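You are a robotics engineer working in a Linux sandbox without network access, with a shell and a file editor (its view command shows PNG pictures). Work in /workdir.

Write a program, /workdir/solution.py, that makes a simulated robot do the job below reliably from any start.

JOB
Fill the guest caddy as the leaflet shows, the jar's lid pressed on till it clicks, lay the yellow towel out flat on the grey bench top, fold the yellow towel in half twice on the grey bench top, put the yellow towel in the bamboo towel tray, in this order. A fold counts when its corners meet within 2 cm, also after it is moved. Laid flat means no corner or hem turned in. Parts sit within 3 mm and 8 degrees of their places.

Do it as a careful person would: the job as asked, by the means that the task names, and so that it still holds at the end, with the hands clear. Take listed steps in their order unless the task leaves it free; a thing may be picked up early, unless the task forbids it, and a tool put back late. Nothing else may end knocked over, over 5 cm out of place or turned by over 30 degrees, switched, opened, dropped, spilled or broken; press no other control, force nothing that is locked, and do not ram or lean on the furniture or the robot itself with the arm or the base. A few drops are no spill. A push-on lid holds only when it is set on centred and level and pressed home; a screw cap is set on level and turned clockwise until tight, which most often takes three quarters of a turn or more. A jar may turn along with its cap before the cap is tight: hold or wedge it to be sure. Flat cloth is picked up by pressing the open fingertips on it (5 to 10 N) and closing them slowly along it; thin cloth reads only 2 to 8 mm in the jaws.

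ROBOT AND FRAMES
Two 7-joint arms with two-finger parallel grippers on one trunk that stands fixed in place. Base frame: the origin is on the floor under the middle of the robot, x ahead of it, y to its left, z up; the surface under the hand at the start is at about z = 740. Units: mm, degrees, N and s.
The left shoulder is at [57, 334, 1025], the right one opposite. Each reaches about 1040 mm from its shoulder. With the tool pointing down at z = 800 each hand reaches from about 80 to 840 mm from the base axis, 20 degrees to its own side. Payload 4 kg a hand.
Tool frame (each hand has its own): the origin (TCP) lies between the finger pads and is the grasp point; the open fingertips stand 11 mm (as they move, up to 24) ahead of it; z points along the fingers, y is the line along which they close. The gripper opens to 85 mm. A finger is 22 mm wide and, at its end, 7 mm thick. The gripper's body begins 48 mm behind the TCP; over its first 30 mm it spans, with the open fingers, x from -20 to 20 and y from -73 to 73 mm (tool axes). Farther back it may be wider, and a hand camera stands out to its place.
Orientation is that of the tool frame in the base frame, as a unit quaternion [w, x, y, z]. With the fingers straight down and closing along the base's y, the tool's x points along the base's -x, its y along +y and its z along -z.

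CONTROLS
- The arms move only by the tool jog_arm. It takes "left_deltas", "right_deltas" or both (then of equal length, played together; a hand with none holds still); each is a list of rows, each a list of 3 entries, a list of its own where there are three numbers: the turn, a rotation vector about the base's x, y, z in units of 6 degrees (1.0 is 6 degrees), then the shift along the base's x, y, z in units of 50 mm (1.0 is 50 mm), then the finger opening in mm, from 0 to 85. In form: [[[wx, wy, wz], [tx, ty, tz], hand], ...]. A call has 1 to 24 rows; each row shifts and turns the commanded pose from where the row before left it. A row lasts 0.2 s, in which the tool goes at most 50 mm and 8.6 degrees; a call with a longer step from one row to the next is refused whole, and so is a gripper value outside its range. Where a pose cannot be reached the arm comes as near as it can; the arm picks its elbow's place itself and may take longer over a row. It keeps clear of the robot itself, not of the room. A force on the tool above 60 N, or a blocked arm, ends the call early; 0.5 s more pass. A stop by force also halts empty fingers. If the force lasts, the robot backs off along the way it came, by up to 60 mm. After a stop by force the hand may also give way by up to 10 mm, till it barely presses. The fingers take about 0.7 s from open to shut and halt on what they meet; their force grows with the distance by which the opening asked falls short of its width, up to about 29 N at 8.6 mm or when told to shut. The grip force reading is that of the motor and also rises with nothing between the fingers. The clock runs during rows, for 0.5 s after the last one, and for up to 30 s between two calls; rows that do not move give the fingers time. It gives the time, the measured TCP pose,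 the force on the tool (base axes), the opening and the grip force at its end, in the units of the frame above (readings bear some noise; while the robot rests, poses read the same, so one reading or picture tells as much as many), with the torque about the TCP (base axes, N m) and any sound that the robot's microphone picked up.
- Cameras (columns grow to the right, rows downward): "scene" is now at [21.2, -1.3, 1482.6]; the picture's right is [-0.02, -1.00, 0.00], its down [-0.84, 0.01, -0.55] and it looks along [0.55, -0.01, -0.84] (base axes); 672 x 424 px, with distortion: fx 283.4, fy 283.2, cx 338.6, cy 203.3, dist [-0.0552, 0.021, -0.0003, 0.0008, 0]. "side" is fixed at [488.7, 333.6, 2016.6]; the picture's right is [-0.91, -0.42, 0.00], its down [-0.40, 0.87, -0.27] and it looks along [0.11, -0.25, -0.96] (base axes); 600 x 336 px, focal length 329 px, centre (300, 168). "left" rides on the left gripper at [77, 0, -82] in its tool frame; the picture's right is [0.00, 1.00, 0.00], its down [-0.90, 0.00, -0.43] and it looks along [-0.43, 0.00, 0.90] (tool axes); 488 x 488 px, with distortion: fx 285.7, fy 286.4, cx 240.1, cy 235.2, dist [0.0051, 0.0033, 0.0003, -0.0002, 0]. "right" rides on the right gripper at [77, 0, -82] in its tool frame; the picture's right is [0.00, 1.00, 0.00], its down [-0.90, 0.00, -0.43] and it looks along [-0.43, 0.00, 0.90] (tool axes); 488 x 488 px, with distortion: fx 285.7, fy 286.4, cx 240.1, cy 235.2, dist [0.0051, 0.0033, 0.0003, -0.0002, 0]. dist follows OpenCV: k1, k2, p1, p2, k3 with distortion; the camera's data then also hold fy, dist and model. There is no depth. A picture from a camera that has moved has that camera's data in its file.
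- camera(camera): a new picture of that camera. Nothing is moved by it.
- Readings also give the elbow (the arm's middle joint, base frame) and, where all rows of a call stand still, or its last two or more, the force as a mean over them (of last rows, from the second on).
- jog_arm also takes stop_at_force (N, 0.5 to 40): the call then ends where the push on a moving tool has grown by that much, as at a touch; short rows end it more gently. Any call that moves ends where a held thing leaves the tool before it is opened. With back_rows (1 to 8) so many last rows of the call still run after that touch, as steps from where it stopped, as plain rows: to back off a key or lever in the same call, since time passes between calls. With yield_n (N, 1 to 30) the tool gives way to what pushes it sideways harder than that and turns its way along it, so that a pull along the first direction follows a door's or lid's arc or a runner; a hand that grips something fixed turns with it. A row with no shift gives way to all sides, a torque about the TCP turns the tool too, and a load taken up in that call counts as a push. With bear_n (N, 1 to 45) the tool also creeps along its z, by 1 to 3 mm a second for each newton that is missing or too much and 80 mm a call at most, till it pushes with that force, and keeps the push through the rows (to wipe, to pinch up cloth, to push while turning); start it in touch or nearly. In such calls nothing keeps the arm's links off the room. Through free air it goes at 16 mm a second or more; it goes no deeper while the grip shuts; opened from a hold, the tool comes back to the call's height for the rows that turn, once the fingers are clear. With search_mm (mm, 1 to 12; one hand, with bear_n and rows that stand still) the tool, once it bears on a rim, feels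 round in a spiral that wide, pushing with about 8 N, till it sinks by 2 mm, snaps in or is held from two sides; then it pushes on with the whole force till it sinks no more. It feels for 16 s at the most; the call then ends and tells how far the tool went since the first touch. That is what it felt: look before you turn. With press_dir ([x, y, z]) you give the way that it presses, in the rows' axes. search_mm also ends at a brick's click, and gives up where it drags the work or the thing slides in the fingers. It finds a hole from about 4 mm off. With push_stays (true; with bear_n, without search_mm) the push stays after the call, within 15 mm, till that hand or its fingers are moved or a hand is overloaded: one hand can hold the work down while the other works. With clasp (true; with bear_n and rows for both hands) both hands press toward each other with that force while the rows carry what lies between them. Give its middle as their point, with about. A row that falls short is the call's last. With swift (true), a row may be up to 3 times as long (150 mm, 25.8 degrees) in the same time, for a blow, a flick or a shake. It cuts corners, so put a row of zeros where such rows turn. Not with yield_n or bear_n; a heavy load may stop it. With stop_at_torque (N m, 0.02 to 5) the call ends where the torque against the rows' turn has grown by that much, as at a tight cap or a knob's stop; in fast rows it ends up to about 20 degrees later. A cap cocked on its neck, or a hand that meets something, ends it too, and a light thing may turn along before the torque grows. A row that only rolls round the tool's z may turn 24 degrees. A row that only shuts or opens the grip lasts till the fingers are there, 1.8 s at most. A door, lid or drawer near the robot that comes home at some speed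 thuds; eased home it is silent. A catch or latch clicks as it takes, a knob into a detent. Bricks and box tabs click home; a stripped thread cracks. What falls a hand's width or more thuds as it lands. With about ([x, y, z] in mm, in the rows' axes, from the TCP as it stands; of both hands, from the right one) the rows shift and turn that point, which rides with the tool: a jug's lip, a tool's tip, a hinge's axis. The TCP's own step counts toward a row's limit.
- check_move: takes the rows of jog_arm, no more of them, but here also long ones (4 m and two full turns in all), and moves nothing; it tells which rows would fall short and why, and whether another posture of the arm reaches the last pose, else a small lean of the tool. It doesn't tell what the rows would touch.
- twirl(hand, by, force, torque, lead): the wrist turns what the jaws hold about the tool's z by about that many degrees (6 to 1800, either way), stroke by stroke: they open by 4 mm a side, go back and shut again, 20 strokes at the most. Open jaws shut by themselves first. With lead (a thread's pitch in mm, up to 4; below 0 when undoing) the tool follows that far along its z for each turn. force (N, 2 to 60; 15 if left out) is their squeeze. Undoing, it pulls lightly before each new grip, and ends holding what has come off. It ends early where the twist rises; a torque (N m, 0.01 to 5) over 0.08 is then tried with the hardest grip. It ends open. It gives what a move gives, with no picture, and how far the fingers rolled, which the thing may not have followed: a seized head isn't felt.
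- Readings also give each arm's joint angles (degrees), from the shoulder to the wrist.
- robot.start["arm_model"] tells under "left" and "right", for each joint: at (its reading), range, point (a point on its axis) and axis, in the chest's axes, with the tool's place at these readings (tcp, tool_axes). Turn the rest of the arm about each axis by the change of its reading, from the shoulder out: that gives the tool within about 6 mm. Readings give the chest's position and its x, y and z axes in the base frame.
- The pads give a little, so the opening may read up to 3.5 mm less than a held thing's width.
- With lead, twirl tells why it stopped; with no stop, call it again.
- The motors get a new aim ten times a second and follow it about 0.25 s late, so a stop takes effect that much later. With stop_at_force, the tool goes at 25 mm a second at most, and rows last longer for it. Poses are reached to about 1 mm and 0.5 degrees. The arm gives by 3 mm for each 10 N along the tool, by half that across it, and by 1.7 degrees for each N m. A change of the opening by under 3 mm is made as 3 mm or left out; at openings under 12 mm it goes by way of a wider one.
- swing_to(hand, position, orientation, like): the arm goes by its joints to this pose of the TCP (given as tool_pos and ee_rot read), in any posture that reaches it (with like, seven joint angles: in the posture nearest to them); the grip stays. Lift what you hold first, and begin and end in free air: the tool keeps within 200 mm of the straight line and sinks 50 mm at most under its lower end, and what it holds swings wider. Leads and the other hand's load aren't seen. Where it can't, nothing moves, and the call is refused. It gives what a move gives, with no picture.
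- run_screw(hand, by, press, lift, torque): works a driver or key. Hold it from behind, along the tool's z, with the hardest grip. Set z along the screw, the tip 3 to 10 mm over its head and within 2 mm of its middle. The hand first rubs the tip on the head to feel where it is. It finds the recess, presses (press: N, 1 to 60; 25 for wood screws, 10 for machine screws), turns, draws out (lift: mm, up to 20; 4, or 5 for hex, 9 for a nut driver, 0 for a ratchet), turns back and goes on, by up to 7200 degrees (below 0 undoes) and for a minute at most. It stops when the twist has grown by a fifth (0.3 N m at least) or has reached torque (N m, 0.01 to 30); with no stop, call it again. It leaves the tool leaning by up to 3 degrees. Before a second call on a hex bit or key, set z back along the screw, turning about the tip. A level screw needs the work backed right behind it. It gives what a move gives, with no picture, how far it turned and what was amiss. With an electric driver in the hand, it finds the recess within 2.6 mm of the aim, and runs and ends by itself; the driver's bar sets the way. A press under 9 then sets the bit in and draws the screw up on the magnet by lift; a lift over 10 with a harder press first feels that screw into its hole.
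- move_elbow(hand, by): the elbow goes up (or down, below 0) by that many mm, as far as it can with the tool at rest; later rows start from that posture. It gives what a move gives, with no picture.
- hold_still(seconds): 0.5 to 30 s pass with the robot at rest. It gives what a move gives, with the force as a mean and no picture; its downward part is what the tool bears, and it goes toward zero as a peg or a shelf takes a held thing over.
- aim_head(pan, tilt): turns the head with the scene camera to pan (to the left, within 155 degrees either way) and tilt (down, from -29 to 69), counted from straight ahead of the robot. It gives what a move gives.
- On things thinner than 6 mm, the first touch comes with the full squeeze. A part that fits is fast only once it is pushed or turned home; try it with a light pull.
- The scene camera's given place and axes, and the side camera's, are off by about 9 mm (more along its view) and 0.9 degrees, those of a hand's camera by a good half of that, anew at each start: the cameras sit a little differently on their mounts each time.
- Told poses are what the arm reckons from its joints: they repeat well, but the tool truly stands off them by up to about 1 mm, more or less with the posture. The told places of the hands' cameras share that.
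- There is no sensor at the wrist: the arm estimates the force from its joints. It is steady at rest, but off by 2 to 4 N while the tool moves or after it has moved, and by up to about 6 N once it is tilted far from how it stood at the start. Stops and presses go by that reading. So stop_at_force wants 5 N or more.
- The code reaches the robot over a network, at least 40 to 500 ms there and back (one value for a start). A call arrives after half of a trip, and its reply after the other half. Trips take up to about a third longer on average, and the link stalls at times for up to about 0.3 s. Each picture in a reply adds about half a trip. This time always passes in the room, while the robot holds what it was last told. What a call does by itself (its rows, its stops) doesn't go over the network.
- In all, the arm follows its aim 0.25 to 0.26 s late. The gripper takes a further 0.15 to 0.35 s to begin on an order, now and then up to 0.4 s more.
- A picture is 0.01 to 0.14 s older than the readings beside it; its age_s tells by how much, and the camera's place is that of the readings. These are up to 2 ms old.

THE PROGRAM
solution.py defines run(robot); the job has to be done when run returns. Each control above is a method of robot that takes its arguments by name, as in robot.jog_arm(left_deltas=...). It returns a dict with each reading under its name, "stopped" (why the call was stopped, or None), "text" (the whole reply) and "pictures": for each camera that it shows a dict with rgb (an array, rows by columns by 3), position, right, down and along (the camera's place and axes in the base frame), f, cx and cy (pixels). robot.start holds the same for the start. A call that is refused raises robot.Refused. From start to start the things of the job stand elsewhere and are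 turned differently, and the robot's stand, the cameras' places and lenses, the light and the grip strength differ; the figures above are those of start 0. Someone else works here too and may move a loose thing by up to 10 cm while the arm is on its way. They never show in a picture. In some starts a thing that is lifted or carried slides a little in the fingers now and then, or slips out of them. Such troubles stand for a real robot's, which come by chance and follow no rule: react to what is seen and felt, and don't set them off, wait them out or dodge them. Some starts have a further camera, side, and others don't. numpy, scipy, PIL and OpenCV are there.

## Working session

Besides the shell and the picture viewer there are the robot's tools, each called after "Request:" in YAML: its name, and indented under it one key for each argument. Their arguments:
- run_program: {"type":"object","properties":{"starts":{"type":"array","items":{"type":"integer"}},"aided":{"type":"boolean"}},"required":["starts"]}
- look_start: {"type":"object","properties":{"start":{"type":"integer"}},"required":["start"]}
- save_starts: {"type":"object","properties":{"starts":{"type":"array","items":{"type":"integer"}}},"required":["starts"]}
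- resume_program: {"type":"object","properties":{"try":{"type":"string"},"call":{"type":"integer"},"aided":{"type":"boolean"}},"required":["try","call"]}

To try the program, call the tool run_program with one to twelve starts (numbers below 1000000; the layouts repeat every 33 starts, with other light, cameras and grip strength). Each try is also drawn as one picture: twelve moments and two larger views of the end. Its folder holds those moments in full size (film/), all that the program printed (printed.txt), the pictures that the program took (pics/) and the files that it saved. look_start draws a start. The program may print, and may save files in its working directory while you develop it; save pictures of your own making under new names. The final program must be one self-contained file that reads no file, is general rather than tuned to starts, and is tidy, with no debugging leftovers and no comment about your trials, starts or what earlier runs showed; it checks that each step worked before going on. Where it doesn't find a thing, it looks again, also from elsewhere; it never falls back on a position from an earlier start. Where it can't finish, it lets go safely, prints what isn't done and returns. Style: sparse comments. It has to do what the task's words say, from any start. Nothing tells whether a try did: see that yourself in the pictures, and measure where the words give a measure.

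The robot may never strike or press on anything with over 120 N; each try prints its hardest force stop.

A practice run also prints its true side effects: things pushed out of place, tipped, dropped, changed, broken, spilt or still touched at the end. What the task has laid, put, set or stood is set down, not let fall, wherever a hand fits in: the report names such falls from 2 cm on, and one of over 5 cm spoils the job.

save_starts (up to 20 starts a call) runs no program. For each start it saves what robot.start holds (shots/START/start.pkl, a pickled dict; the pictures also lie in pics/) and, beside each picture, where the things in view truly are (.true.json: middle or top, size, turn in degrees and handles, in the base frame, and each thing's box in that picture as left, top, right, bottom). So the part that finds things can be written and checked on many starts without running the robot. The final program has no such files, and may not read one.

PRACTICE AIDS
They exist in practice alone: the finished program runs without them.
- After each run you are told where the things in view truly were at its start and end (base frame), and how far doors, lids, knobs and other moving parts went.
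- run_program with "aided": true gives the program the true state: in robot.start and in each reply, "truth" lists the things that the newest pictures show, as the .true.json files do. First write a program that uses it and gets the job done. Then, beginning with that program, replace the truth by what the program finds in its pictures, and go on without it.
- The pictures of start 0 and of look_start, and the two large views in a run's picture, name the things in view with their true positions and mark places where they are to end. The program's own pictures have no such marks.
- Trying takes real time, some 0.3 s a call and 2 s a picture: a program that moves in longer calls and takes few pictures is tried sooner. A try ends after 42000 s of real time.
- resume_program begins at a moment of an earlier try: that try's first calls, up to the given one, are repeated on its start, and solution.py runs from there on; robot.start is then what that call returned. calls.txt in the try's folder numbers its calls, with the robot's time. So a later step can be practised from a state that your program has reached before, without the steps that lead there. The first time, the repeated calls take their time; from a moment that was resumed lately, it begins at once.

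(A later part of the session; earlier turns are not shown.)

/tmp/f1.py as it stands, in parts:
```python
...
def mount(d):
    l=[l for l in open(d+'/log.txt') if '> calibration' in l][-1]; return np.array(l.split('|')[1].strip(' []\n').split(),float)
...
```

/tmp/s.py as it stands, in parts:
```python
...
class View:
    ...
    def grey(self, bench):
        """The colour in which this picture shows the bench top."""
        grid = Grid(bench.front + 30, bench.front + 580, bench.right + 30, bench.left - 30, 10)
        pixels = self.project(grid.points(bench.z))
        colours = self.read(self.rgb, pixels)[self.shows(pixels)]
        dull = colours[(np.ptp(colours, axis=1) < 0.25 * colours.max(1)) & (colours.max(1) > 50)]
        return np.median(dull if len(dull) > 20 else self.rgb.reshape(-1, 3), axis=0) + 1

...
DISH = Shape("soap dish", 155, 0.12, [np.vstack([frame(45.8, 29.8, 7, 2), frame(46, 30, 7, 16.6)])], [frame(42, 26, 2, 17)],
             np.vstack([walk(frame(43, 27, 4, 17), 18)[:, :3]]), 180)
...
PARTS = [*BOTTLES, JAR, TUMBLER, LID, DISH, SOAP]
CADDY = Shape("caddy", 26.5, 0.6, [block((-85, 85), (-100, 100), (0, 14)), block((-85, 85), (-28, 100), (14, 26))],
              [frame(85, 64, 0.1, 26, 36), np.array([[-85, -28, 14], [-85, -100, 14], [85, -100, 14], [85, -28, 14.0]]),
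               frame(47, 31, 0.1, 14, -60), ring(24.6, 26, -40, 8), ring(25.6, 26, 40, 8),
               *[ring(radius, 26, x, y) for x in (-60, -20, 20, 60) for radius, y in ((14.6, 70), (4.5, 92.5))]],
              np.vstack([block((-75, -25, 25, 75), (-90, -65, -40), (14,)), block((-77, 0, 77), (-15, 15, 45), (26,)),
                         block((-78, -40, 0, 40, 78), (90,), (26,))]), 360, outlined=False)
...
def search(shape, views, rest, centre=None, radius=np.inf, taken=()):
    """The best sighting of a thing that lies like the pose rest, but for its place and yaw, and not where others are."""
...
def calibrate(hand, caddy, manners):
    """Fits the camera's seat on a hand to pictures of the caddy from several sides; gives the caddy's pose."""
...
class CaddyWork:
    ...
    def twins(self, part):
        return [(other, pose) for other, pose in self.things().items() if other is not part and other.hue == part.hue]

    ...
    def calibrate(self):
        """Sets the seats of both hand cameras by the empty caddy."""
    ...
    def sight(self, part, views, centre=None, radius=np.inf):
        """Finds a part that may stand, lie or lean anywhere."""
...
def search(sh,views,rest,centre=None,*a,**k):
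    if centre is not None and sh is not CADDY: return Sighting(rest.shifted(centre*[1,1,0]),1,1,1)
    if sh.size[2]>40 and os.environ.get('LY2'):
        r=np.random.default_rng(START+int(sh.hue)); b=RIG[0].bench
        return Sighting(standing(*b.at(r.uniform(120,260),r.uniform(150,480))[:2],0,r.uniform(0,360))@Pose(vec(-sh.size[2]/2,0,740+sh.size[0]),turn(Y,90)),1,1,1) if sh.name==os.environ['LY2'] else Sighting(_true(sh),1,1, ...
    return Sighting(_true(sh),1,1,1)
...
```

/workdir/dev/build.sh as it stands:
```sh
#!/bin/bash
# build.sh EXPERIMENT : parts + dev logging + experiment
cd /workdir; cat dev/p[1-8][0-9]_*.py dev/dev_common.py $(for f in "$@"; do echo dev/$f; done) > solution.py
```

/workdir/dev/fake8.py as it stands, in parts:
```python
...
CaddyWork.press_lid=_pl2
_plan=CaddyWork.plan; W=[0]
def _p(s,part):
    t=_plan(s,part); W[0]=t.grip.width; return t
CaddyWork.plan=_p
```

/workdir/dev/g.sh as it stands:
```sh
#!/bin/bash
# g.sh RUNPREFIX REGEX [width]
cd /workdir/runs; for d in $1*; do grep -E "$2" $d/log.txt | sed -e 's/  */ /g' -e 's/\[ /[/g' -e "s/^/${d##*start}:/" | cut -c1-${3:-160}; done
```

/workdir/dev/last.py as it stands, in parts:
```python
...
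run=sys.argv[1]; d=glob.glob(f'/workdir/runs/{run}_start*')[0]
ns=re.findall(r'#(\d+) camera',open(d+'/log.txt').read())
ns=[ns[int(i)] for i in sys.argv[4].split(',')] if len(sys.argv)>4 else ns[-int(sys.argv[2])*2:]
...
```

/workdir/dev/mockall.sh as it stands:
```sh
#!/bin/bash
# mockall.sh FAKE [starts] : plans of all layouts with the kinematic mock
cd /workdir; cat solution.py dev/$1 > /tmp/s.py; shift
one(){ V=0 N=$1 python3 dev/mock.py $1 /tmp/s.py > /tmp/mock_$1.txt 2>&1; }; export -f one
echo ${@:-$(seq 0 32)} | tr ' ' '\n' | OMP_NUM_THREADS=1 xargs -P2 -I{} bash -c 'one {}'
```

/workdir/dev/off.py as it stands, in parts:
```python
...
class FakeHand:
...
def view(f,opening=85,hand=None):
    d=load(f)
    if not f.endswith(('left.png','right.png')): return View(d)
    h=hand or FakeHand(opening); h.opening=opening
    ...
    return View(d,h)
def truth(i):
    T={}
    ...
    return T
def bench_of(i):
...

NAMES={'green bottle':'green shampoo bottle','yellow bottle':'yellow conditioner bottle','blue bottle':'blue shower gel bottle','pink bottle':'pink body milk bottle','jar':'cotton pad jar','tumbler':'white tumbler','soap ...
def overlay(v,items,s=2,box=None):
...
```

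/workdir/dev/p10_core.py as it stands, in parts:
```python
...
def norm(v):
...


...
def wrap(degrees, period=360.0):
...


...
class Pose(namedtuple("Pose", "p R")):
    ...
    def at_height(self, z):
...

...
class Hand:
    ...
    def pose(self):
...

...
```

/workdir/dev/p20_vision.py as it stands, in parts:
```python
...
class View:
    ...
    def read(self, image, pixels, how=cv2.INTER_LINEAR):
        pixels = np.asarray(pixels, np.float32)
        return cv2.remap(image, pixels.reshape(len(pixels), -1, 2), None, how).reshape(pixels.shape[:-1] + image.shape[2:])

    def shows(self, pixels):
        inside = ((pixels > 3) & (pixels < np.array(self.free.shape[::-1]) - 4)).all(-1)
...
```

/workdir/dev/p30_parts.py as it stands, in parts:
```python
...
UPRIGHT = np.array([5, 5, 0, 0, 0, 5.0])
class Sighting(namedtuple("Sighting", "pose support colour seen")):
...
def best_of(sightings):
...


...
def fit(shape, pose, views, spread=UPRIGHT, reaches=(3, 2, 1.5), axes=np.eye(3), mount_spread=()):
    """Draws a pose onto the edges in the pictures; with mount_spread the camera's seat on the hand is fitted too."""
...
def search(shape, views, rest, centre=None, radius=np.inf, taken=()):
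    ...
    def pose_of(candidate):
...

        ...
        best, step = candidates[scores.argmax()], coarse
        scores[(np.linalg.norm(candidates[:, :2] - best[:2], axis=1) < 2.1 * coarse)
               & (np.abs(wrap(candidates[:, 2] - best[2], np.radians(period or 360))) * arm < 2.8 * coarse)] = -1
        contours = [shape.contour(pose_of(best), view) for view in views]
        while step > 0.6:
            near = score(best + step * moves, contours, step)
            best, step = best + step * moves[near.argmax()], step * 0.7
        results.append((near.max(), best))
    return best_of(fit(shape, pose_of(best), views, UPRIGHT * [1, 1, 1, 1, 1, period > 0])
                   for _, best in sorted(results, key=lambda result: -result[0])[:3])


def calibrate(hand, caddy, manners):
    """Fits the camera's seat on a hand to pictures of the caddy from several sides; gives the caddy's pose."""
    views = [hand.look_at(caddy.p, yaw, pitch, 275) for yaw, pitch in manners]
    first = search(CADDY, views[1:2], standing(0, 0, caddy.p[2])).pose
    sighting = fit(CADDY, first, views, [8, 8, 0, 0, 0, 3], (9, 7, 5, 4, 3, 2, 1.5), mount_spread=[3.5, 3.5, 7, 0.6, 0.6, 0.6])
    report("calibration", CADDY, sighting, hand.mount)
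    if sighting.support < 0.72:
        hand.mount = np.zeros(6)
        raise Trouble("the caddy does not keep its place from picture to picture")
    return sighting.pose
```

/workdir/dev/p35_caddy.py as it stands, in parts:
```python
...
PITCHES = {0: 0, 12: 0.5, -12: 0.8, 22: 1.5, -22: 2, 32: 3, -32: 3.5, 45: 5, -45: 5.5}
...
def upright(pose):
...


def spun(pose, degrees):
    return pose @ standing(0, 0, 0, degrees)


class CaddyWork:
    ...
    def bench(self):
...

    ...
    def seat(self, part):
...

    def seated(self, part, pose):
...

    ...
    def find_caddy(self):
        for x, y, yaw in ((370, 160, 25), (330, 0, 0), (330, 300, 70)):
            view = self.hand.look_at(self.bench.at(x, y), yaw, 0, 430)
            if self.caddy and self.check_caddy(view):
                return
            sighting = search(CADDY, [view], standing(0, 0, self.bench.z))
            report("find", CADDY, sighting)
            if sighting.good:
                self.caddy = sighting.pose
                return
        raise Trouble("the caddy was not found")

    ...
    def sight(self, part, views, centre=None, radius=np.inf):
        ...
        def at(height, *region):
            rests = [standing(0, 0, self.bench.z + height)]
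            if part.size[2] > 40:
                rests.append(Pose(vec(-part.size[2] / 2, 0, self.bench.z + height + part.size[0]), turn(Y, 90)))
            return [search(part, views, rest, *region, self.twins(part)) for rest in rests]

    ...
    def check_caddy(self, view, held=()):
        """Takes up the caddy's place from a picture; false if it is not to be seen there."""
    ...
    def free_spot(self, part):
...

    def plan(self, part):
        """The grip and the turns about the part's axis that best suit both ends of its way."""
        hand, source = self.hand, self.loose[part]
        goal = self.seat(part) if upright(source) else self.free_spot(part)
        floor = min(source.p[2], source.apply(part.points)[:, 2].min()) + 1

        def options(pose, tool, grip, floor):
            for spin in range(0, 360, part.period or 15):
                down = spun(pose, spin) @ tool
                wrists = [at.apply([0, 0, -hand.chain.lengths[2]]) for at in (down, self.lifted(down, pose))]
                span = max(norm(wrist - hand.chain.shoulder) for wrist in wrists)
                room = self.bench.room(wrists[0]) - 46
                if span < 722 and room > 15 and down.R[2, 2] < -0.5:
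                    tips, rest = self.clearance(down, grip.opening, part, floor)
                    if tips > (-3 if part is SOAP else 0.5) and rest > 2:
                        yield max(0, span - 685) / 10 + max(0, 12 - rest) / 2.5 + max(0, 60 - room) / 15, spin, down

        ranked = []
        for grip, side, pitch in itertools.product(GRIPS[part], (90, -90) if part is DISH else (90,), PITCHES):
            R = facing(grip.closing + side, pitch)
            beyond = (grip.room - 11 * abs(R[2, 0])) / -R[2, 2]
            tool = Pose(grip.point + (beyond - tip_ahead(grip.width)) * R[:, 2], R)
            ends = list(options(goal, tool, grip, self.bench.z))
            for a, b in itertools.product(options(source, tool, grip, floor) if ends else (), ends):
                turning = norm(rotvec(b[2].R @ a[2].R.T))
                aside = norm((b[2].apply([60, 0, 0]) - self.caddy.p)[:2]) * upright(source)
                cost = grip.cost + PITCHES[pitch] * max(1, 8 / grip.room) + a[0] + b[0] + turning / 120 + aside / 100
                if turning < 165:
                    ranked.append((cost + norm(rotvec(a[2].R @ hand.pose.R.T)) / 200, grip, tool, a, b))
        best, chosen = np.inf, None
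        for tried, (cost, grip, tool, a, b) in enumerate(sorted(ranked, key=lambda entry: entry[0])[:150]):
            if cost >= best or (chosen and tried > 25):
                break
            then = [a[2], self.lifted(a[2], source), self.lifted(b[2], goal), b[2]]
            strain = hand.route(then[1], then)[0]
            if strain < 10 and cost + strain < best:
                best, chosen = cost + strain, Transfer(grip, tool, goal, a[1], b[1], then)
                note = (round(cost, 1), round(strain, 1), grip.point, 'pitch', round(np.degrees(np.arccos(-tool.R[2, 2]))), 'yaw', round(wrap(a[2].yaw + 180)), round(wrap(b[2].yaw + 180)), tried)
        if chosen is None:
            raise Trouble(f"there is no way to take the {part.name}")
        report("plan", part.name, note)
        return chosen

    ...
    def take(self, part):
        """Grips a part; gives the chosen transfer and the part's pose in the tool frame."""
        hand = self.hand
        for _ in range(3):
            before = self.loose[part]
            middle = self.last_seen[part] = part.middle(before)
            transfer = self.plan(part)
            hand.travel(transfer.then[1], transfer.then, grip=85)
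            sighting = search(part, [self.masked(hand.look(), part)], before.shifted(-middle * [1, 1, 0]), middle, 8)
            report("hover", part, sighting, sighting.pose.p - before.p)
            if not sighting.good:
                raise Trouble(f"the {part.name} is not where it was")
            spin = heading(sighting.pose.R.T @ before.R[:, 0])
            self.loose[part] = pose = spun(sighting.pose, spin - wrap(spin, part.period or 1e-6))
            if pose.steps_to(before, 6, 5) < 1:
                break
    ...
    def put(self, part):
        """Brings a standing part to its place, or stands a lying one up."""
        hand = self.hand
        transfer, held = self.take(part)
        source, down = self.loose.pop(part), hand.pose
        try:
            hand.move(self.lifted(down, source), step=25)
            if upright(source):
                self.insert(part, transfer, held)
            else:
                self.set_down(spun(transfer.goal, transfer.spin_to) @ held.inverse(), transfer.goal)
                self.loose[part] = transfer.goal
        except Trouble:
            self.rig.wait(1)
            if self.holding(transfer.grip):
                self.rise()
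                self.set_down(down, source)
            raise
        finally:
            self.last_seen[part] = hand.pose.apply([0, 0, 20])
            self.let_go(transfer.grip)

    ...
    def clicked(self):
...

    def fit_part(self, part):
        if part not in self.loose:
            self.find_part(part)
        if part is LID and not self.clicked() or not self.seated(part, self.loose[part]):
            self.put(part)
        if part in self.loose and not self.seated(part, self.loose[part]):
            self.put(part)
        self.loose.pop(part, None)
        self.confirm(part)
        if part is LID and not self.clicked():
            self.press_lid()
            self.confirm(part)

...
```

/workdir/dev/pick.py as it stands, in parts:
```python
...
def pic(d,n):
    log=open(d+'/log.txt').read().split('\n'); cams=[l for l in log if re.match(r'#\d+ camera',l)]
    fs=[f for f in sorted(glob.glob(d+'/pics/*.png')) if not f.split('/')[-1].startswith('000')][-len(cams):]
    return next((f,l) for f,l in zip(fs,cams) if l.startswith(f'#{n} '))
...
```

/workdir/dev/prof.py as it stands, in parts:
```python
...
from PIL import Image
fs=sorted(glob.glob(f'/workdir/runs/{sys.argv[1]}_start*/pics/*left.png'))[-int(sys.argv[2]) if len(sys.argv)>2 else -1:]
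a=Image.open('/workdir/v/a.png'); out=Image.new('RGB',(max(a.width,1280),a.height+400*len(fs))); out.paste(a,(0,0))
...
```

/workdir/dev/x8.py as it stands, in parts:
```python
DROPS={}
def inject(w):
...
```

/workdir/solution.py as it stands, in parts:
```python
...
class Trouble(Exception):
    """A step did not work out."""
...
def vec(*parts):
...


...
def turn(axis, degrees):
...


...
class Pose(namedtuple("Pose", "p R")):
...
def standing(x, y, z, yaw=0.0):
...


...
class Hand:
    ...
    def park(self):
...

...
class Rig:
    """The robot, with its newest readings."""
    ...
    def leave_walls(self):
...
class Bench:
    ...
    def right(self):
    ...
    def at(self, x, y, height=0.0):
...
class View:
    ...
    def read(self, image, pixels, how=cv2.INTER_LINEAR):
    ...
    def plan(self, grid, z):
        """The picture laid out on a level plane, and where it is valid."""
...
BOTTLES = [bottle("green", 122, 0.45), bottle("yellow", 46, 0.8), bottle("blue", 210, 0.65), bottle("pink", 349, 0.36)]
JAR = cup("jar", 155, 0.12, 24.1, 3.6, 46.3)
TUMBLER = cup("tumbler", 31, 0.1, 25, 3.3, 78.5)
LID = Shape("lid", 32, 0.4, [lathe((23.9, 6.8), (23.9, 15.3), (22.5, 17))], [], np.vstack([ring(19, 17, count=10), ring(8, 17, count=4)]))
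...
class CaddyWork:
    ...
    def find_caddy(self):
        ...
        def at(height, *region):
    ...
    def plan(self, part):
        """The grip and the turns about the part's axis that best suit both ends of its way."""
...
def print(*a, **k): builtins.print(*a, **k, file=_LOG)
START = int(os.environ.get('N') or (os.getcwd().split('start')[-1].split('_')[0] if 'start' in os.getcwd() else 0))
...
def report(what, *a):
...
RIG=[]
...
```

```bash
cd /workdir; cat > /tmp/ly.py <<'E'
@guarded
def run(robot):
    rig=Rig(robot); RIG.append(rig); rig.leave_walls(); rig.right.park(); w=CaddyWork(rig); w.find_caddy(); b=rig.bench; r=np.random.default_rng(START)
    for part in (JAR,TUMBLER,BOTTLES[0]):
        out=[]
        for i in range(8):
            p=b.at(r.uniform(150,480),r.uniform(330,500))[:2]; yaw=45*i
            w.loose={part:standing(*p,0,yaw)@Pose(vec(-part.size[2]/2,0,740+part.size[0]),turn(Y,90))}
            try: w.plan(part); out.append('ok')
            except Trouble: out.append(f'{yaw}:{(p-b.at(0,0)[:2]).round()}')
        print('RES',part.name,out)
E
cat solution.py dev/fake8.py /tmp/ly.py > /tmp/s2.py; for n in 0 30; do N=$n python3 dev/mock.py $n /tmp/s2.py | grep -E "RES|Error|line" & done; wait
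```

```text
RES jar ['ok', '45:[180. 431.]', '90:[408. 477.]', 'ok', '180:[282. 431.]', '225:[233. 439.]', 'ok', 'ok']
RES tumbler ['0:[352. 456.]', '45:[317. 480.]', '90:[201. 432.]', '135:[181. 494.]', '180:[293. 351.]', 'ok', 'ok', 'ok']
RES green bottle ['0:[307. 380.]', '45:[258. 375.]', '90:[187. 356.]', '135:[475. 360.]', 'ok', 'ok', 'ok', '315:[465. 374.]']
RES jar ['0:[360. 376.]', 'ok', '90:[418. 485.]', '135:[350. 454.]', '180:[329. 489.]', 'ok', 'ok', 'ok']
RES tumbler ['0:[435. 422.]', '45:[249. 402.]', '90:[159. 351.]', '135:[371. 440.]', '180:[353. 395.]', 'ok', 'ok', 'ok']
RES green bottle ['ok', '45:[323. 383.]', '90:[310. 481.]', '135:[458. 391.]', '180:[339. 385.]', 'ok', 'ok', 'ok']
```

```bash
cd /workdir/dev; python3 - <<'E'
s=open('p35_caddy.py').read()
s=s.replace('''def spun(pose, degrees):''','''def lying(part, z):
    """The pose of a round part on its side, with its middle over the origin."""
    return Pose(vec(-part.size[2] / 2, 0, z + part.size[0]), turn(Y, 90))


def spun(pose, degrees):''')
s=s.replace('''            rests = [standing(0, 0, self.bench.z + height)]
            if part.size[2] > 40:
                rests.append(Pose(vec(-part.size[2] / 2, 0, self.bench.z + height + part.size[0]), turn(Y, 90)))
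''','''            rests = [standing(0, 0, self.bench.z + height), lying(part, self.bench.z + height)][:1 + (part.size[2] > 40)]
''')
s=s.replace('''    def plan(self, part):
        """The grip and the turns about the part's axis that best suit both ends of its way."""
        hand, source = self.hand, self.loose[part]
        goal = self.seat(part) if upright(source) else self.free_spot(part)
''','''    def choose(self, part):
        """A part that lies is stood up first, or before that laid where it can be."""
        if upright(self.loose[part]):
            transfer = self.plan(part, self.seat(part), PITCHES)
        else:
            spot = self.free_spot(part)
            transfer = (self.plan(part, spot, {45: 0, -45: 0, 58: 1, -58: 1})
                        or self.plan(part, standing(*spot.p[:2], 0, 250) @ lying(part, spot.p[2]), {90: 0, -90: 0, 70: 1, -70: 1, 110: 1, -110: 1}))
        if transfer is None:
            raise Trouble(f"there is no way to take the {part.name}")
        return transfer

    def plan(self, part, goal, pitches):
        """The grip and the turns about the part's axis that best suit both ends of its way."""
        hand, source = self.hand, self.loose[part]
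''')
s=s.replace("else (90,), PITCHES):","else (90,), pitches):").replace("PITCHES[pitch]","pitches[pitch]")
s=s.replace('''            beyond = (grip.room - 11 * abs(R[2, 0])) / -R[2, 2]
''','''            sine, cosine = sorted(np.abs(R[2, ::2]))
            beyond = (grip.room - 11 * sine) / cosine
''')
s=s.replace('''        if chosen is None:
            raise Trouble(f"there is no way to take the {part.name}")
        report("plan", part.name, note)
''','''        report("plan", part.name, chosen and note)
''')
s=s.replace("transfer = self.plan(part)\n","transfer = self.choose(part)\n")
s=s.replace('''        if part is LID and not self.clicked() or not self.seated(part, self.loose[part]):
            self.put(part)
        if part in self.loose and not self.seated(part, self.loose[part]):
            self.put(part)
''','''        for _ in range(3):
            if part in self.loose and (part is LID and not self.clicked() or not self.seated(part, self.loose[part])):
                self.put(part)
''')
s=s.replace('"""Brings a standing part to its place, or stands a lying one up."""','"""Brings a standing part to its place, or a lying one a step on."""')
open('p35_caddy.py','w').write(s)
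s=open('fake8.py').read()
s=s.replace("_plan=CaddyWork.plan","_plan=CaddyWork.choose").replace("CaddyWork.plan=_p","CaddyWork.choose=_p")
open('fake8.py','w').write(s)
E
cd ..; dev/build.sh x8.py; sed -i "s/try: w.plan(part); out.append('ok')/try: t=w.choose(part); out.append('up' if upright(t.goal) else 'lay')/" /tmp/ly.py; cat solution.py dev/fake8.py /tmp/ly.py > /tmp/s2.py; for n in 0 30; do N=$n python3 dev/mock.py $n /tmp/s2.py | grep -E "RES|Error|line" & done; wait;  for n in jar "pink bottle"; do LY2="$n" dev/mockall.sh fake8.py 0 16 30 5; grep -E "LIMIT|ARMS|plan $n|Error|Trouble|GAVE|line " /tmp/mock_{0,16,30,5}.txt | cut -c1-150; done
```

```text
RES jar ['up', 'lay', 'lay', 'up', 'up', 'up', 'up', 'up']
RES tumbler ['up', 'lay', 'lay', 'lay', 'up', 'up', 'up', 'up']
RES green bottle ['up', 'up', 'lay', 'up', 'up', 'up', 'up', 'lay']
RES jar ['up', 'up', 'lay', 'lay', 'up', 'up', 'up', 'up']
RES tumbler ['lay', 'up', 'lay', 'lay', 'up', 'up', 'up', 'up']
RES green bottle ['up', 'up', 'lay', 'lay', 'up', 'up', 'up', 'up']
/tmp/mock_0.txt:  > plan jar None
/tmp/mock_0.txt:  > plan jar (1.4, 0.0, (0, 0, 35), 'pitch', 90, 'yaw', 130, -110, 0)
/tmp/mock_0.txt:  > plan jar (1.0, 0.9, (0, 0, 35), 'pitch', 45, 'yaw', -125, -150, 0)
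/tmp/mock_0.txt:  > plan jar (1.2, 0.0, (0, 0, 35), 'pitch', 0, 'yaw', 120, 112, 0)
/tmp/mock_16.txt:  > plan jar None
/tmp/mock_16.txt:  > plan jar (0.6, 0.0, (0, 0, 35), 'pitch', 90, 'yaw', 15, 70, 3)
/tmp/mock_16.txt:  > plan jar (1.7, 3.4, (0, 0, 35), 'pitch', 45, 'yaw', -125, -165, 7)
/tmp/mock_16.txt:  > plan jar (0.9, 0.0, (0, 0, 35), 'pitch', 0, 'yaw', -135, -127, 1)
/tmp/mock_30.txt:  > plan jar (2.8, 3.4, (0, 0, 35), 'pitch', 58, 'yaw', -50, -45, 28)
/tmp/mock_30.txt:  > plan jar (1.3, 1.9, (0, 0, 35), 'pitch', 0, 'yaw', -165, -169, 14)
/tmp/mock_5.txt:  > plan jar (3.9, 7.8, (0, 0, 35), 'pitch', 58, 'yaw', -52, -45, 33)
/tmp/mock_5.txt:  > plan jar (0.9, 4.8, (0, 0, 35), 'pitch', 0, 'yaw', 0, 8, 0)
/tmp/mock_0.txt:  > plan pink bottle (1.6, 1.7, (0, 0, 48), 'pitch', 45, 'yaw', -72, -165, 5)
/tmp/mock_0.txt:  > plan pink bottle (0.9, 0.0, (0, 0, 48), 'pitch', 0, 'yaw', -120, -113, 0)
/tmp/mock_16.txt:  > plan pink bottle (2.1, 1.2, (0, 0, 48), 'pitch', 58, 'yaw', 46, 30, 16)
/tmp/mock_16.txt:  > plan pink bottle (1.6, 0.0, (0, 0, 48), 'pitch', 12, 'yaw', 0, -7, 0)
/tmp/mock_30.txt:  > plan pink bottle (3.7, 0.0, (0, 0, 48), 'pitch', 58, 'yaw', -135, -60, 25)
/tmp/mock_30.txt:  > plan pink bottle (0.9, 1.8, (0, 0, 48), 'pitch', 0, 'yaw', -45, -34, 1)
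/tmp/mock_5.txt:  > plan pink bottle (4.5, 1.5, (0, 0, 73), 'pitch', 45, 'yaw', 70, 135, 12)
/tmp/mock_5.txt:  > plan pink bottle (1.2, 4.1, (0, 0, 48), 'pitch', 0, 'yaw', -105, -97, 0)
```

```bash
cd /workdir; cat > /tmp/c.py <<'E'
exec(open('dev/off.py').read())
import time
def report(*a): pass
class H2(FakeHand):
    def look_at(s,*a): return s.views.pop(0)
for d in sorted(glob.glob('runs/047*'))[:5]:
    n=int(d.split('start')[1]); b=bench_of(n); c=truth(n)['walnut guest caddy']
    ms=[vec([float(x) for x in re.search(r'\| \[(.*)\]',l).group(1).split()]) for l in open(d+'/log.txt') if '> calibration' in l]
    fs=[f for f in sorted(glob.glob(d+'/pics/*.png')) if '/000_' not in f]
    for k,ff in enumerate((fs[:4],fs[4:7])):
        h=H2(85,None,b); h.views=[view(f,hand=h) for f in ff]; h.grey=h.views[0].grey(b)
        p=calibrate(h,standing(*c['centre'][:2],740),[(0,0)]*len(ff)); print(n,p.p[:2]-c['centre'][:2],h.mount,ms[k])
for n in (34,36,40,63):
    d=f'runs/017_start{n}'; b=bench_of(n); T=truth(n)
    m=[vec([float(x) for x in re.search(r'\| \[(.*)\]',l).group(1).split()]) for l in open(d+'/log.txt') if '> calibration' in l][0]
    fs=[f for f in sorted(glob.glob(d+'/pics/*left.png')) if '/000_' not in f]; h=FakeHand(85,m,b); h.grey=view(fs[0]).grey(b); V=[view(f,hand=h) for f in fs[5:7]]
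    class R: bench=b; left=h
    w=CaddyWork(R); c=T['walnut guest caddy']; w.caddy=standing(*c['centre'][:2],740,c['yaw']); out=[]; t=time.time()
    for part in sorted(PARTS,key=lambda p:-p.reach):
        s=search(part,V,standing(0,0,746),taken=w.twins(part)); w.loose[part]=s.pose; out.append('%s %.2f %.0f'%(part.name[:6],s.merit,norm(s.pose.p[:2]-T[NAMES[part.name]]['centre'][:2])))
    print(n,out,round(time.time()-t,1)); t=time.time()
    for part in (JAR,LID,BOTTLES[1],DISH):
        del w.loose[part]; s=w.sight(part,V); w.loose[part]=s.pose; print('   ',part.name,round(s.merit,2),s.pose.p-vec(T[NAMES[part.name]]['centre'][:2],746),round(time.time()-t,1),end='')
    print()
E
python3 /tmp/c.py
```

```text
67 [ 0.87 -0.99] [ 2.13  1.73  0.23 -0.32  0.47  0.36] [ 1.4  1.4  0.6 -0.3  0.7  0.1]
67 [-0.1  -0.55] [-0.69  1.86  2.58 -0.15 -0.26  0.15] [-2.   1.6  2.8 -0.2  0.1 -0.1]Traceback (most recent call last):
  File "/tmp/c.py", line 12, in <module>
    p=calibrate(h,standing(*c['centre'][:2],740),[(0,0)]*len(ff)); print(n,p.p[:2]-c['centre'][:2],h.mount,ms[k])
  File "/workdir/dev/p30_parts.py", line 249, in calibrate
    raise Trouble("the caddy does not keep its place from picture to picture")
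Trouble: the caddy does not keep its place from picture to picture
```

```bash
cd /workdir; cat > /tmp/c2.py <<'E'
exec(open('dev/off.py').read())
for d in sorted(glob.glob('runs/047*')):
    n=int(d.split('start')[1]); b=bench_of(n); c=truth(n)['walnut guest caddy']
    fs=[f for f in sorted(glob.glob(d+'/pics/*.png')) if '/000_' not in f]; out=[]
    for k,ff in enumerate((fs[:4],fs[4:7])):
        h=FakeHand(85,None,b); V=[view(f,hand=h) for f in ff]; h.grey=V[0].grey(b)
        for v in V:
            s=search(CADDY,[v],standing(0,0,740)); out.append('%.0f/%.0f %.2f'%(norm(s.pose.p[:2]-c['centre'][:2]),wrap(s.pose.yaw-c['yaw']),s.merit))
    print(n,' | '.join(out))
E
python3 /tmp/c2.py
```

```text
67 6/-1 0.79 | 7/-0 0.92 | 7/-0 0.68 | 7/-1 0.86 | 4/-0 0.96 | 5/-0 0.91 | 5/-0 0.94
69 11/178 0.52 | 6/-178 0.56 | 12/-172 0.58 | 6/-180 0.55 | 1/0 0.94 | 1/0 0.96 | 1/0 0.93
71 7/-1 0.95 | 6/-1 0.77 | 8/-1 0.93 | 6/-1 0.76 | 4/-0 0.60 | 4/-0 0.67 | 3/-0 0.85
78 5/1 0.53 | 5/0 0.55 | 5/1 0.54 | 8/1 0.60 | 7/-0 0.80 | 8/0 0.57 | 7/-0 0.84
80 3/0 0.59 | 3/0 0.65 | 3/0 0.61 | 52/2 0.55 | 2/-0 0.57 | 3/-1 0.46 | 2/-0 0.49
82 6/-0 0.48 | 7/-1 0.54 | 63/180 0.55 | 7/0 0.59 | 7/0 0.56 | 7/0 0.70 | 62/-180 0.54
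83 57/-1 0.59 | 5/180 0.58 | 41/1 0.61 | 3/0 0.69 | 6/0 0.60 | 10/-0 0.52 | 7/0 0.60
87 10/-1 0.50 | 11/-0 0.39 | 10/-1 0.58 | 8/-0 0.48 | 6/-1 0.44 | 3/-1 0.46 | 43/-2 0.36
90 5/-0 0.77 | 4/0 0.47 | 7/-0 0.85 | 7/-0 0.51 | 42/0 0.50 | 2/0 0.50 | 5/0 0.50
94 2/-0 0.91 | 1/-0 0.93 | 3/-0 0.78 | 3/-0 0.93 | 8/-0 0.78 | 8/-0 0.90 | 43/-1 0.61
96 4/-0 0.70 | 2/-0 0.91 | 2/-0 0.75 | 1/-0 0.86 | 6/1 0.85 | 6/1 0.85 | 7/1 0.65
98 2/1 0.56 | 5/1 0.59 | 5/1 0.59 | 3/0 0.55 | 4/1 0.96 | 4/1 0.90 | 3/1 0.89
```

```bash
cd /workdir; sed -e "s#^for d in#exec(open('dev/old6_p30.py').read())\nfor d in#" /tmp/c2.py > /tmp/c3.py; python3 /tmp/c3.py | sed -n '2p;5,8p'; dev/g.sh 017 "> find caddy" 130
```

```text
69 2/-0 0.42 | 3/-0 0.47 | 4/0 0.47 | 4/-0 0.44 | 1/0 0.94 | 1/0 0.96 | 1/0 0.93
80 5/-0 0.57 | 3/0 0.65 | 3/0 0.61 | 4/0 0.50 | 2/-0 0.57 | 3/-1 0.46 | 2/-0 0.49
82 6/-0 0.48 | 6/-0 0.45 | 7/-0 0.53 | 7/0 0.59 | 7/0 0.56 | 7/0 0.70 | 6/1 0.51
83 3/-0 0.58 | 1/0 0.56 | 3/1 0.60 | 3/0 0.69 | 6/0 0.60 | 11/0 0.51 | 7/0 0.58
87 10/-1 0.48 | 11/-0 0.39 | 10/-1 0.58 | 8/-0 0.48 | 6/-1 0.44 | 3/-1 0.46 | 6/-1 0.31
33: > find caddy [598. 144.5 753. ] yaw -128.2 q 0.96 0.85 1.00 err [1. 2.5 0. ] tilt 0 |
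34: > find caddy [636.1 133.9 753. ] yaw 7.3 q 0.57 0.93 1.00 err [-2.9 -5.1 0. ] tilt 0 |
35: > find caddy [601. 137.2 753. ] yaw -1.0 q 0.67 0.93 1.00 err [-2. -0.8 0. ] tilt 0 |
36: > find caddy [500.1 123.9 753. ] yaw -65.9 q 0.79 0.68 1.00 err [-2.9 2.9 0. ] tilt 0 |
37: > find caddy [565. 158.4 753. ] yaw 157.8 q 0.92 0.85 1.00 err [-4. 0.4 0. ] tilt 0 |
38: > find caddy [524.4 142.7 753. ] yaw -112.1 q 0.60 0.73 1.00 err [-4.6 -2.3 0. ] tilt 0 |
39: > find caddy [573.5 161.7 753. ] yaw 163.6 q 0.94 0.87 1.00 err [-4.5 -1.3 0. ] tilt 0 |
40: > find caddy [611.5 107.3 753. ] yaw -171.1 q 0.99 0.86 1.00 err [3.5 -3.7 0. ] tilt 0 |
41: > find caddy [598.9 158.4 753. ] yaw 23.2 q 0.80 0.93 1.00 err [1.9 -2.6 0. ] tilt 0 |
42: > find caddy [555.3 154.5 753. ] yaw 176.7 q 0.92 0.82 1.00 err [2.3 2.5 0. ] tilt 0 |
49: > find caddy [660.7 29. 753. ] yaw -7.7 q 0.91 0.90 1.00 err [-0.3 -7. 0. ] tilt 0 |
63: > find caddy [531.3 251. 753. ] yaw -49.0 q 0.90 0.79 1.00 err [7.3 4. 0. ] tilt 0 |
```

```bash
cd /workdir; python3 - <<'E'
s=open('dev/p30_parts.py').read()
s=s.replace('''    return best_of(fit(shape, pose_of(best), views, UPRIGHT * [1, 1, 1, 1, 1, period > 0])
                   for _, best in sorted(results, key=lambda result: -result[0])[:3])
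''','''    # Before the camera's seat is known, a thing may seem a little higher or lower than it is.
    spread = [5, 5, 0 if views[0].hand.mount.any() else 6, 0, 0, 5 * (period > 0)]
    results.sort(key=lambda result: -result[0])
    fits = [(rank, fit(shape, pose_of(best), views, spread, (5, 3, 2, 1.5))) for rank, best in results[:3]]
    return max(fits, key=lambda entry: entry[0] * entry[1].merit)[1]
''')
s=s.replace("search(CADDY, views[1:2], standing(0, 0, caddy.p[2])).pose\n","search(CADDY, views[1:2], standing(0, 0, caddy.p[2])).pose.at_height(caddy.p[2])\n")
open('dev/p30_parts.py','w').write(s)
s=open('dev/p35_caddy.py').read()
s=s.replace('''                self.caddy = sighting.pose
                return
        raise Trouble("the caddy was not found")''','''                self.caddy = sighting.pose.at_height(self.bench.z)
                return
        raise Trouble("the caddy was not found")''')
s=s.replace("if self.caddy and self.check_caddy(view):","if self.placed and self.check_caddy(view):")
open('dev/p35_caddy.py','w').write(s)
E
python3 /tmp/c2.py | sed -n '2p;4,9p'; python3 /tmp/c.py
```

```text
69 0/-0 0.92 | 3/-0 0.95 | 2/-0 0.93 | 4/-0 0.92 | 0/0 0.94 | 1/0 0.95 | 1/0 0.93
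78 6/0 0.58 | 7/1 0.62 | 9/1 0.70 | 9/1 0.89 | 6/-0 0.93 | 6/-0 0.89 | 7/-0 0.89
80 4/0 0.93 | 4/-0 0.95 | 4/0 0.88 | 5/0 0.89 | 1/-0 0.92 | 2/-0 0.89 | 2/-0 0.87
82 7/-0 0.90 | 7/-0 0.96 | 9/-0 0.96 | 7/-0 0.94 | 8/0 0.92 | 8/0 0.97 | 7/0 0.93
83 2/0 0.92 | 2/0 0.93 | 4/0 0.95 | 2/0 0.92 | 2/0 0.90 | 5/-0 0.73 | 5/0 0.90
87 12/-1 0.85 | 9/-0 0.91 | 12/-1 0.93 | 9/-1 0.96 | 2/-1 0.90 | 3/-1 0.88 | 2/-1 0.92
90 6/-0 0.92 | 5/-0 0.87 | 8/-0 0.88 | 8/-0 0.89 | 1/0 0.89 | 2/0 0.89 | 1/0 0.89
67 [ 0.87 -0.99] [ 2.19  1.75  0.22 -0.32  0.45  0.37] [ 1.4  1.4  0.6 -0.3  0.7  0.1]
67 [-0.11 -0.55] [-0.7   1.85  2.59 -0.15 -0.26  0.16] [-2.   1.6  2.8 -0.2  0.1 -0.1]
69 [0.3  1.41] [ 2.28 -2.09  3.1   0.22 -0.15 -0.14] [ 2.2 -2.3  3.4  0.2 -0.1 -0.2]
69 [-0.49  0.08] [ 1.2   0.3  -0.61  0.17 -0.28  0.1 ] [ 1.2  0.  -0.4  0.2 -0.3  0.1]
71 [-0.06  0.16] [ 1.8   4.54  4.07  0.07  0.51 -0.3 ] [ 1.4  4.3  5.   0.1  0.6 -0.4]
71 [1.14 0.07] [-0.43 -2.2   0.06  0.14  0.12  0.21] [-1.1 -2.4  0.1  0.1  0.3  0. ]
78 [1.   0.35] [  2.27   0.06 -14.62   0.15   0.34   0.59] [  2.7  -0.2 -14.5   0.1   0.2   0.8]
78 [-0.3   0.35] [-1.49 -7.1  -2.93 -0.32  0.13 -0.06] [-1.6 -7.2 -2.9 -0.3  0.2 -0.1]
80 [ 0.14 -0.61] [-0.35 -3.16  2.3  -0.11 -0.85  0.03] [-0.5 -4.2  3.2 -0.2 -0.8 -0.2]
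80 [0.49 0.3 ] [ 0.4   1.55 -1.76 -0.15  0.21  0.02] [-0.1  1.4 -1.6 -0.1  0.3 -0.1]
34 ['soap d 0.95 1', 'soap 0.62 0', 'tumble 0.95 1', 'jar 0.94 1', 'lid 0.72 0', 'green  0.83 1', 'yellow 0.88 1', 'blue b 0.78 1', 'pink b 0.93 1'] 3.8
    jar 0.94 [-0.32  0.87  0.  ] 2.1    lid 0.72 [ 0.   -0.01  0.  ] 3.1    yellow bottle 0.88 [-0.61  0.95  0.  ] 5.0    soap dish 0.95 [-0.79 -0.16  0.  ] 7.0
36 ['soap d 0.93 1', 'soap 0.95 1', 'tumble 0.98 1', 'jar 0.96 1', 'lid 0.81 1', 'green  0.93 2', 'yellow 0.89 2', 'blue b 0.91 1', 'pink b 0.96 1'] 3.5
    jar 0.96 [-0.17 -0.73  0.  ] 2.1Traceback (most recent call last):
  File "/tmp/c.py", line 23, in <module>
    del w.loose[part]; s=w.sight(part,V); w.loose[part]=s.pose; print('   ',part.name,round(s.merit,2),s.pose.p-vec(T[NAMES[part.name]]['centre'][:2],746),round(time.time()-t,1),end='')
                         ~~~~~~~^^^^^^^^
  File "/workdir/dev/p35_caddy.py", line 126, in sight
    free = best_of(fit(part, sighting.pose, views, [4, 4, 6, 8, 8, 8], (9, 7, 5, 4, 3, 2, 1.5)) for sighting in sightings[:3])
  File "/workdir/dev/p30_parts.py", line 127, in best_of
    return max(sightings, key=lambda sighting: sighting.merit)
  File "/workdir/dev/p35_caddy.py", line 126, in <genexpr>
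    free = best_of(fit(part, sighting.pose, views, [4, 4, 6, 8, 8, 8], (9, 7, 5, 4, 3, 2, 1.5)) for sighting in sightings[:3])
                   ~~~^^^^^^^^^^^^^^^^^^^^^^^^^^^^^^^^^^^^^^^^^^^^^^^^^^^^^^^^^^^^^^^^^^^^^^^^^
  File "/workdir/dev/p30_parts.py", line 163, in fit
    pixels, normals, visible = view.trace(now, contour, mount)
                               ~~~~~~~~~~^^^^^^^^^^^^^^^^^^^^^
  File "/workdir/dev/p20_vision.py", line 111, in trace
    return pixels, normals / (np.linalg.norm(normals, axis=1, keepdims=True) + 1e-9), self.shows(pixels[None])[0]
                                                                                      ~~~~~~~~~~^^^^^^^^^^^^^^
  File "/workdir/dev/p20_vision.py", line 72, in shows
    return inside & (self.read(self.free, pixels, cv2.INTER_NEAREST) > 0)
                     ~~~~~~~~~^^^^^^^^^^^^^^^^^^^^^^^^^^^^^^^^^^^^^^
  File "/workdir/dev/p20_vision.py", line 68, in read
    return cv2.remap(image, pixels.reshape(len(pixels), -1, 2), None, how).reshape(pixels.shape[:-1] + image.shape[2:])
           ~~~~~~~~~^^^^^^^^^^^^^^^^^^^^^^^^^^^^^^^^^^^^^^^^^^^^^^^^^^^^^^
cv2.error: OpenCV(4.12.0) /io/opencv/modules/imgproc/src/imgwarp.cpp:1703: error: (-215:Assertion failed) !_map1.empty() in function 'remap'
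```

```bash
cd /workdir; python3 - <<'E'
s=open('dev/p20_vision.py').read()
s=s.replace('''        pixels = np.asarray(pixels, np.float32)
        return cv2.remap(''','''        pixels = np.asarray(pixels, np.float32)
        if not pixels.size:
            return np.zeros(pixels.shape[:-1] + image.shape[2:])
        return cv2.remap(''')
open('dev/p20_vision.py','w').write(s)
s=open('dev/x8.py').read()
s=s.replace("DROPS={}","DROPS={99:('green bottle',.5),102:('pink bottle',.3),106:('jar',.6),111:('tumbler',.45),115:('tumbler',.9),116:('lid',.5),123:('soap dish',.5),127:('soap',.8),129:('blue bottle',.95)}")
open('dev/x8.py','w').write(s)
E
python3 /tmp/c.py | tail -n 6 | cut -c1-250; dev/build.sh x8.py; dev/mockall.sh fake8.py 3 12;  grep -E "LIMIT|ARMS|Error|Trouble|GAVE|line " /tmp/mock_{3,12}.txt | cut -c1-150
```

```text
36 ['soap d 0.93 1', 'soap 0.95 1', 'tumble 0.98 1', 'jar 0.96 1', 'lid 0.81 1', 'green  0.93 2', 'yellow 0.89 2', 'blue b 0.91 1', 'pink b 0.96 1'] 4.4
    jar 0.96 [-0.17 -0.73  0.  ] 2.6    lid 0.92 [-1.13 -3.9   2.02] 3.2    yellow bottle 0.89 [-0.92 -1.63  0.  ] 5.0    soap dish 0.93 [-0.17 -0.83  0.  ] 7.1
40 ['soap d 0.90 3', 'soap 0.86 3', 'tumble 0.98 2', 'jar 0.96 2', 'lid 0.81 3', 'green  0.80 1', 'yellow 0.92 2', 'blue b 0.79 1', 'pink b 0.95 1'] 2.6
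    jar 0.96 [1.71 1.13 0.  ] 1.5    lid 0.81 [1.53 2.74 0.  ] 1.9    yellow bottle 0.92 [1.83 0.9  0.  ] 3.3    soap dish 0.9 [ 1.62  2.21 -0.  ] 5.1
63 ['soap d 0.77 1', 'soap 0.85 1', 'tumble 0.87 0', 'jar 0.95 1', 'lid 0.73 1', 'green  0.68 1', 'yellow 0.76 2', 'blue b 0.81 1', 'pink b 0.79 1'] 4.0
    jar 0.95 [ 0.33 -1.27  0.  ] 2.1    lid 0.81 [-0.57 -1.42 -0.71] 3.6    yellow bottle 0.76 [-0.42 -2.13  0.  ] 5.5    soap dish 0.77 [ 1.15 -0.46 -0.  ] 7.4
```

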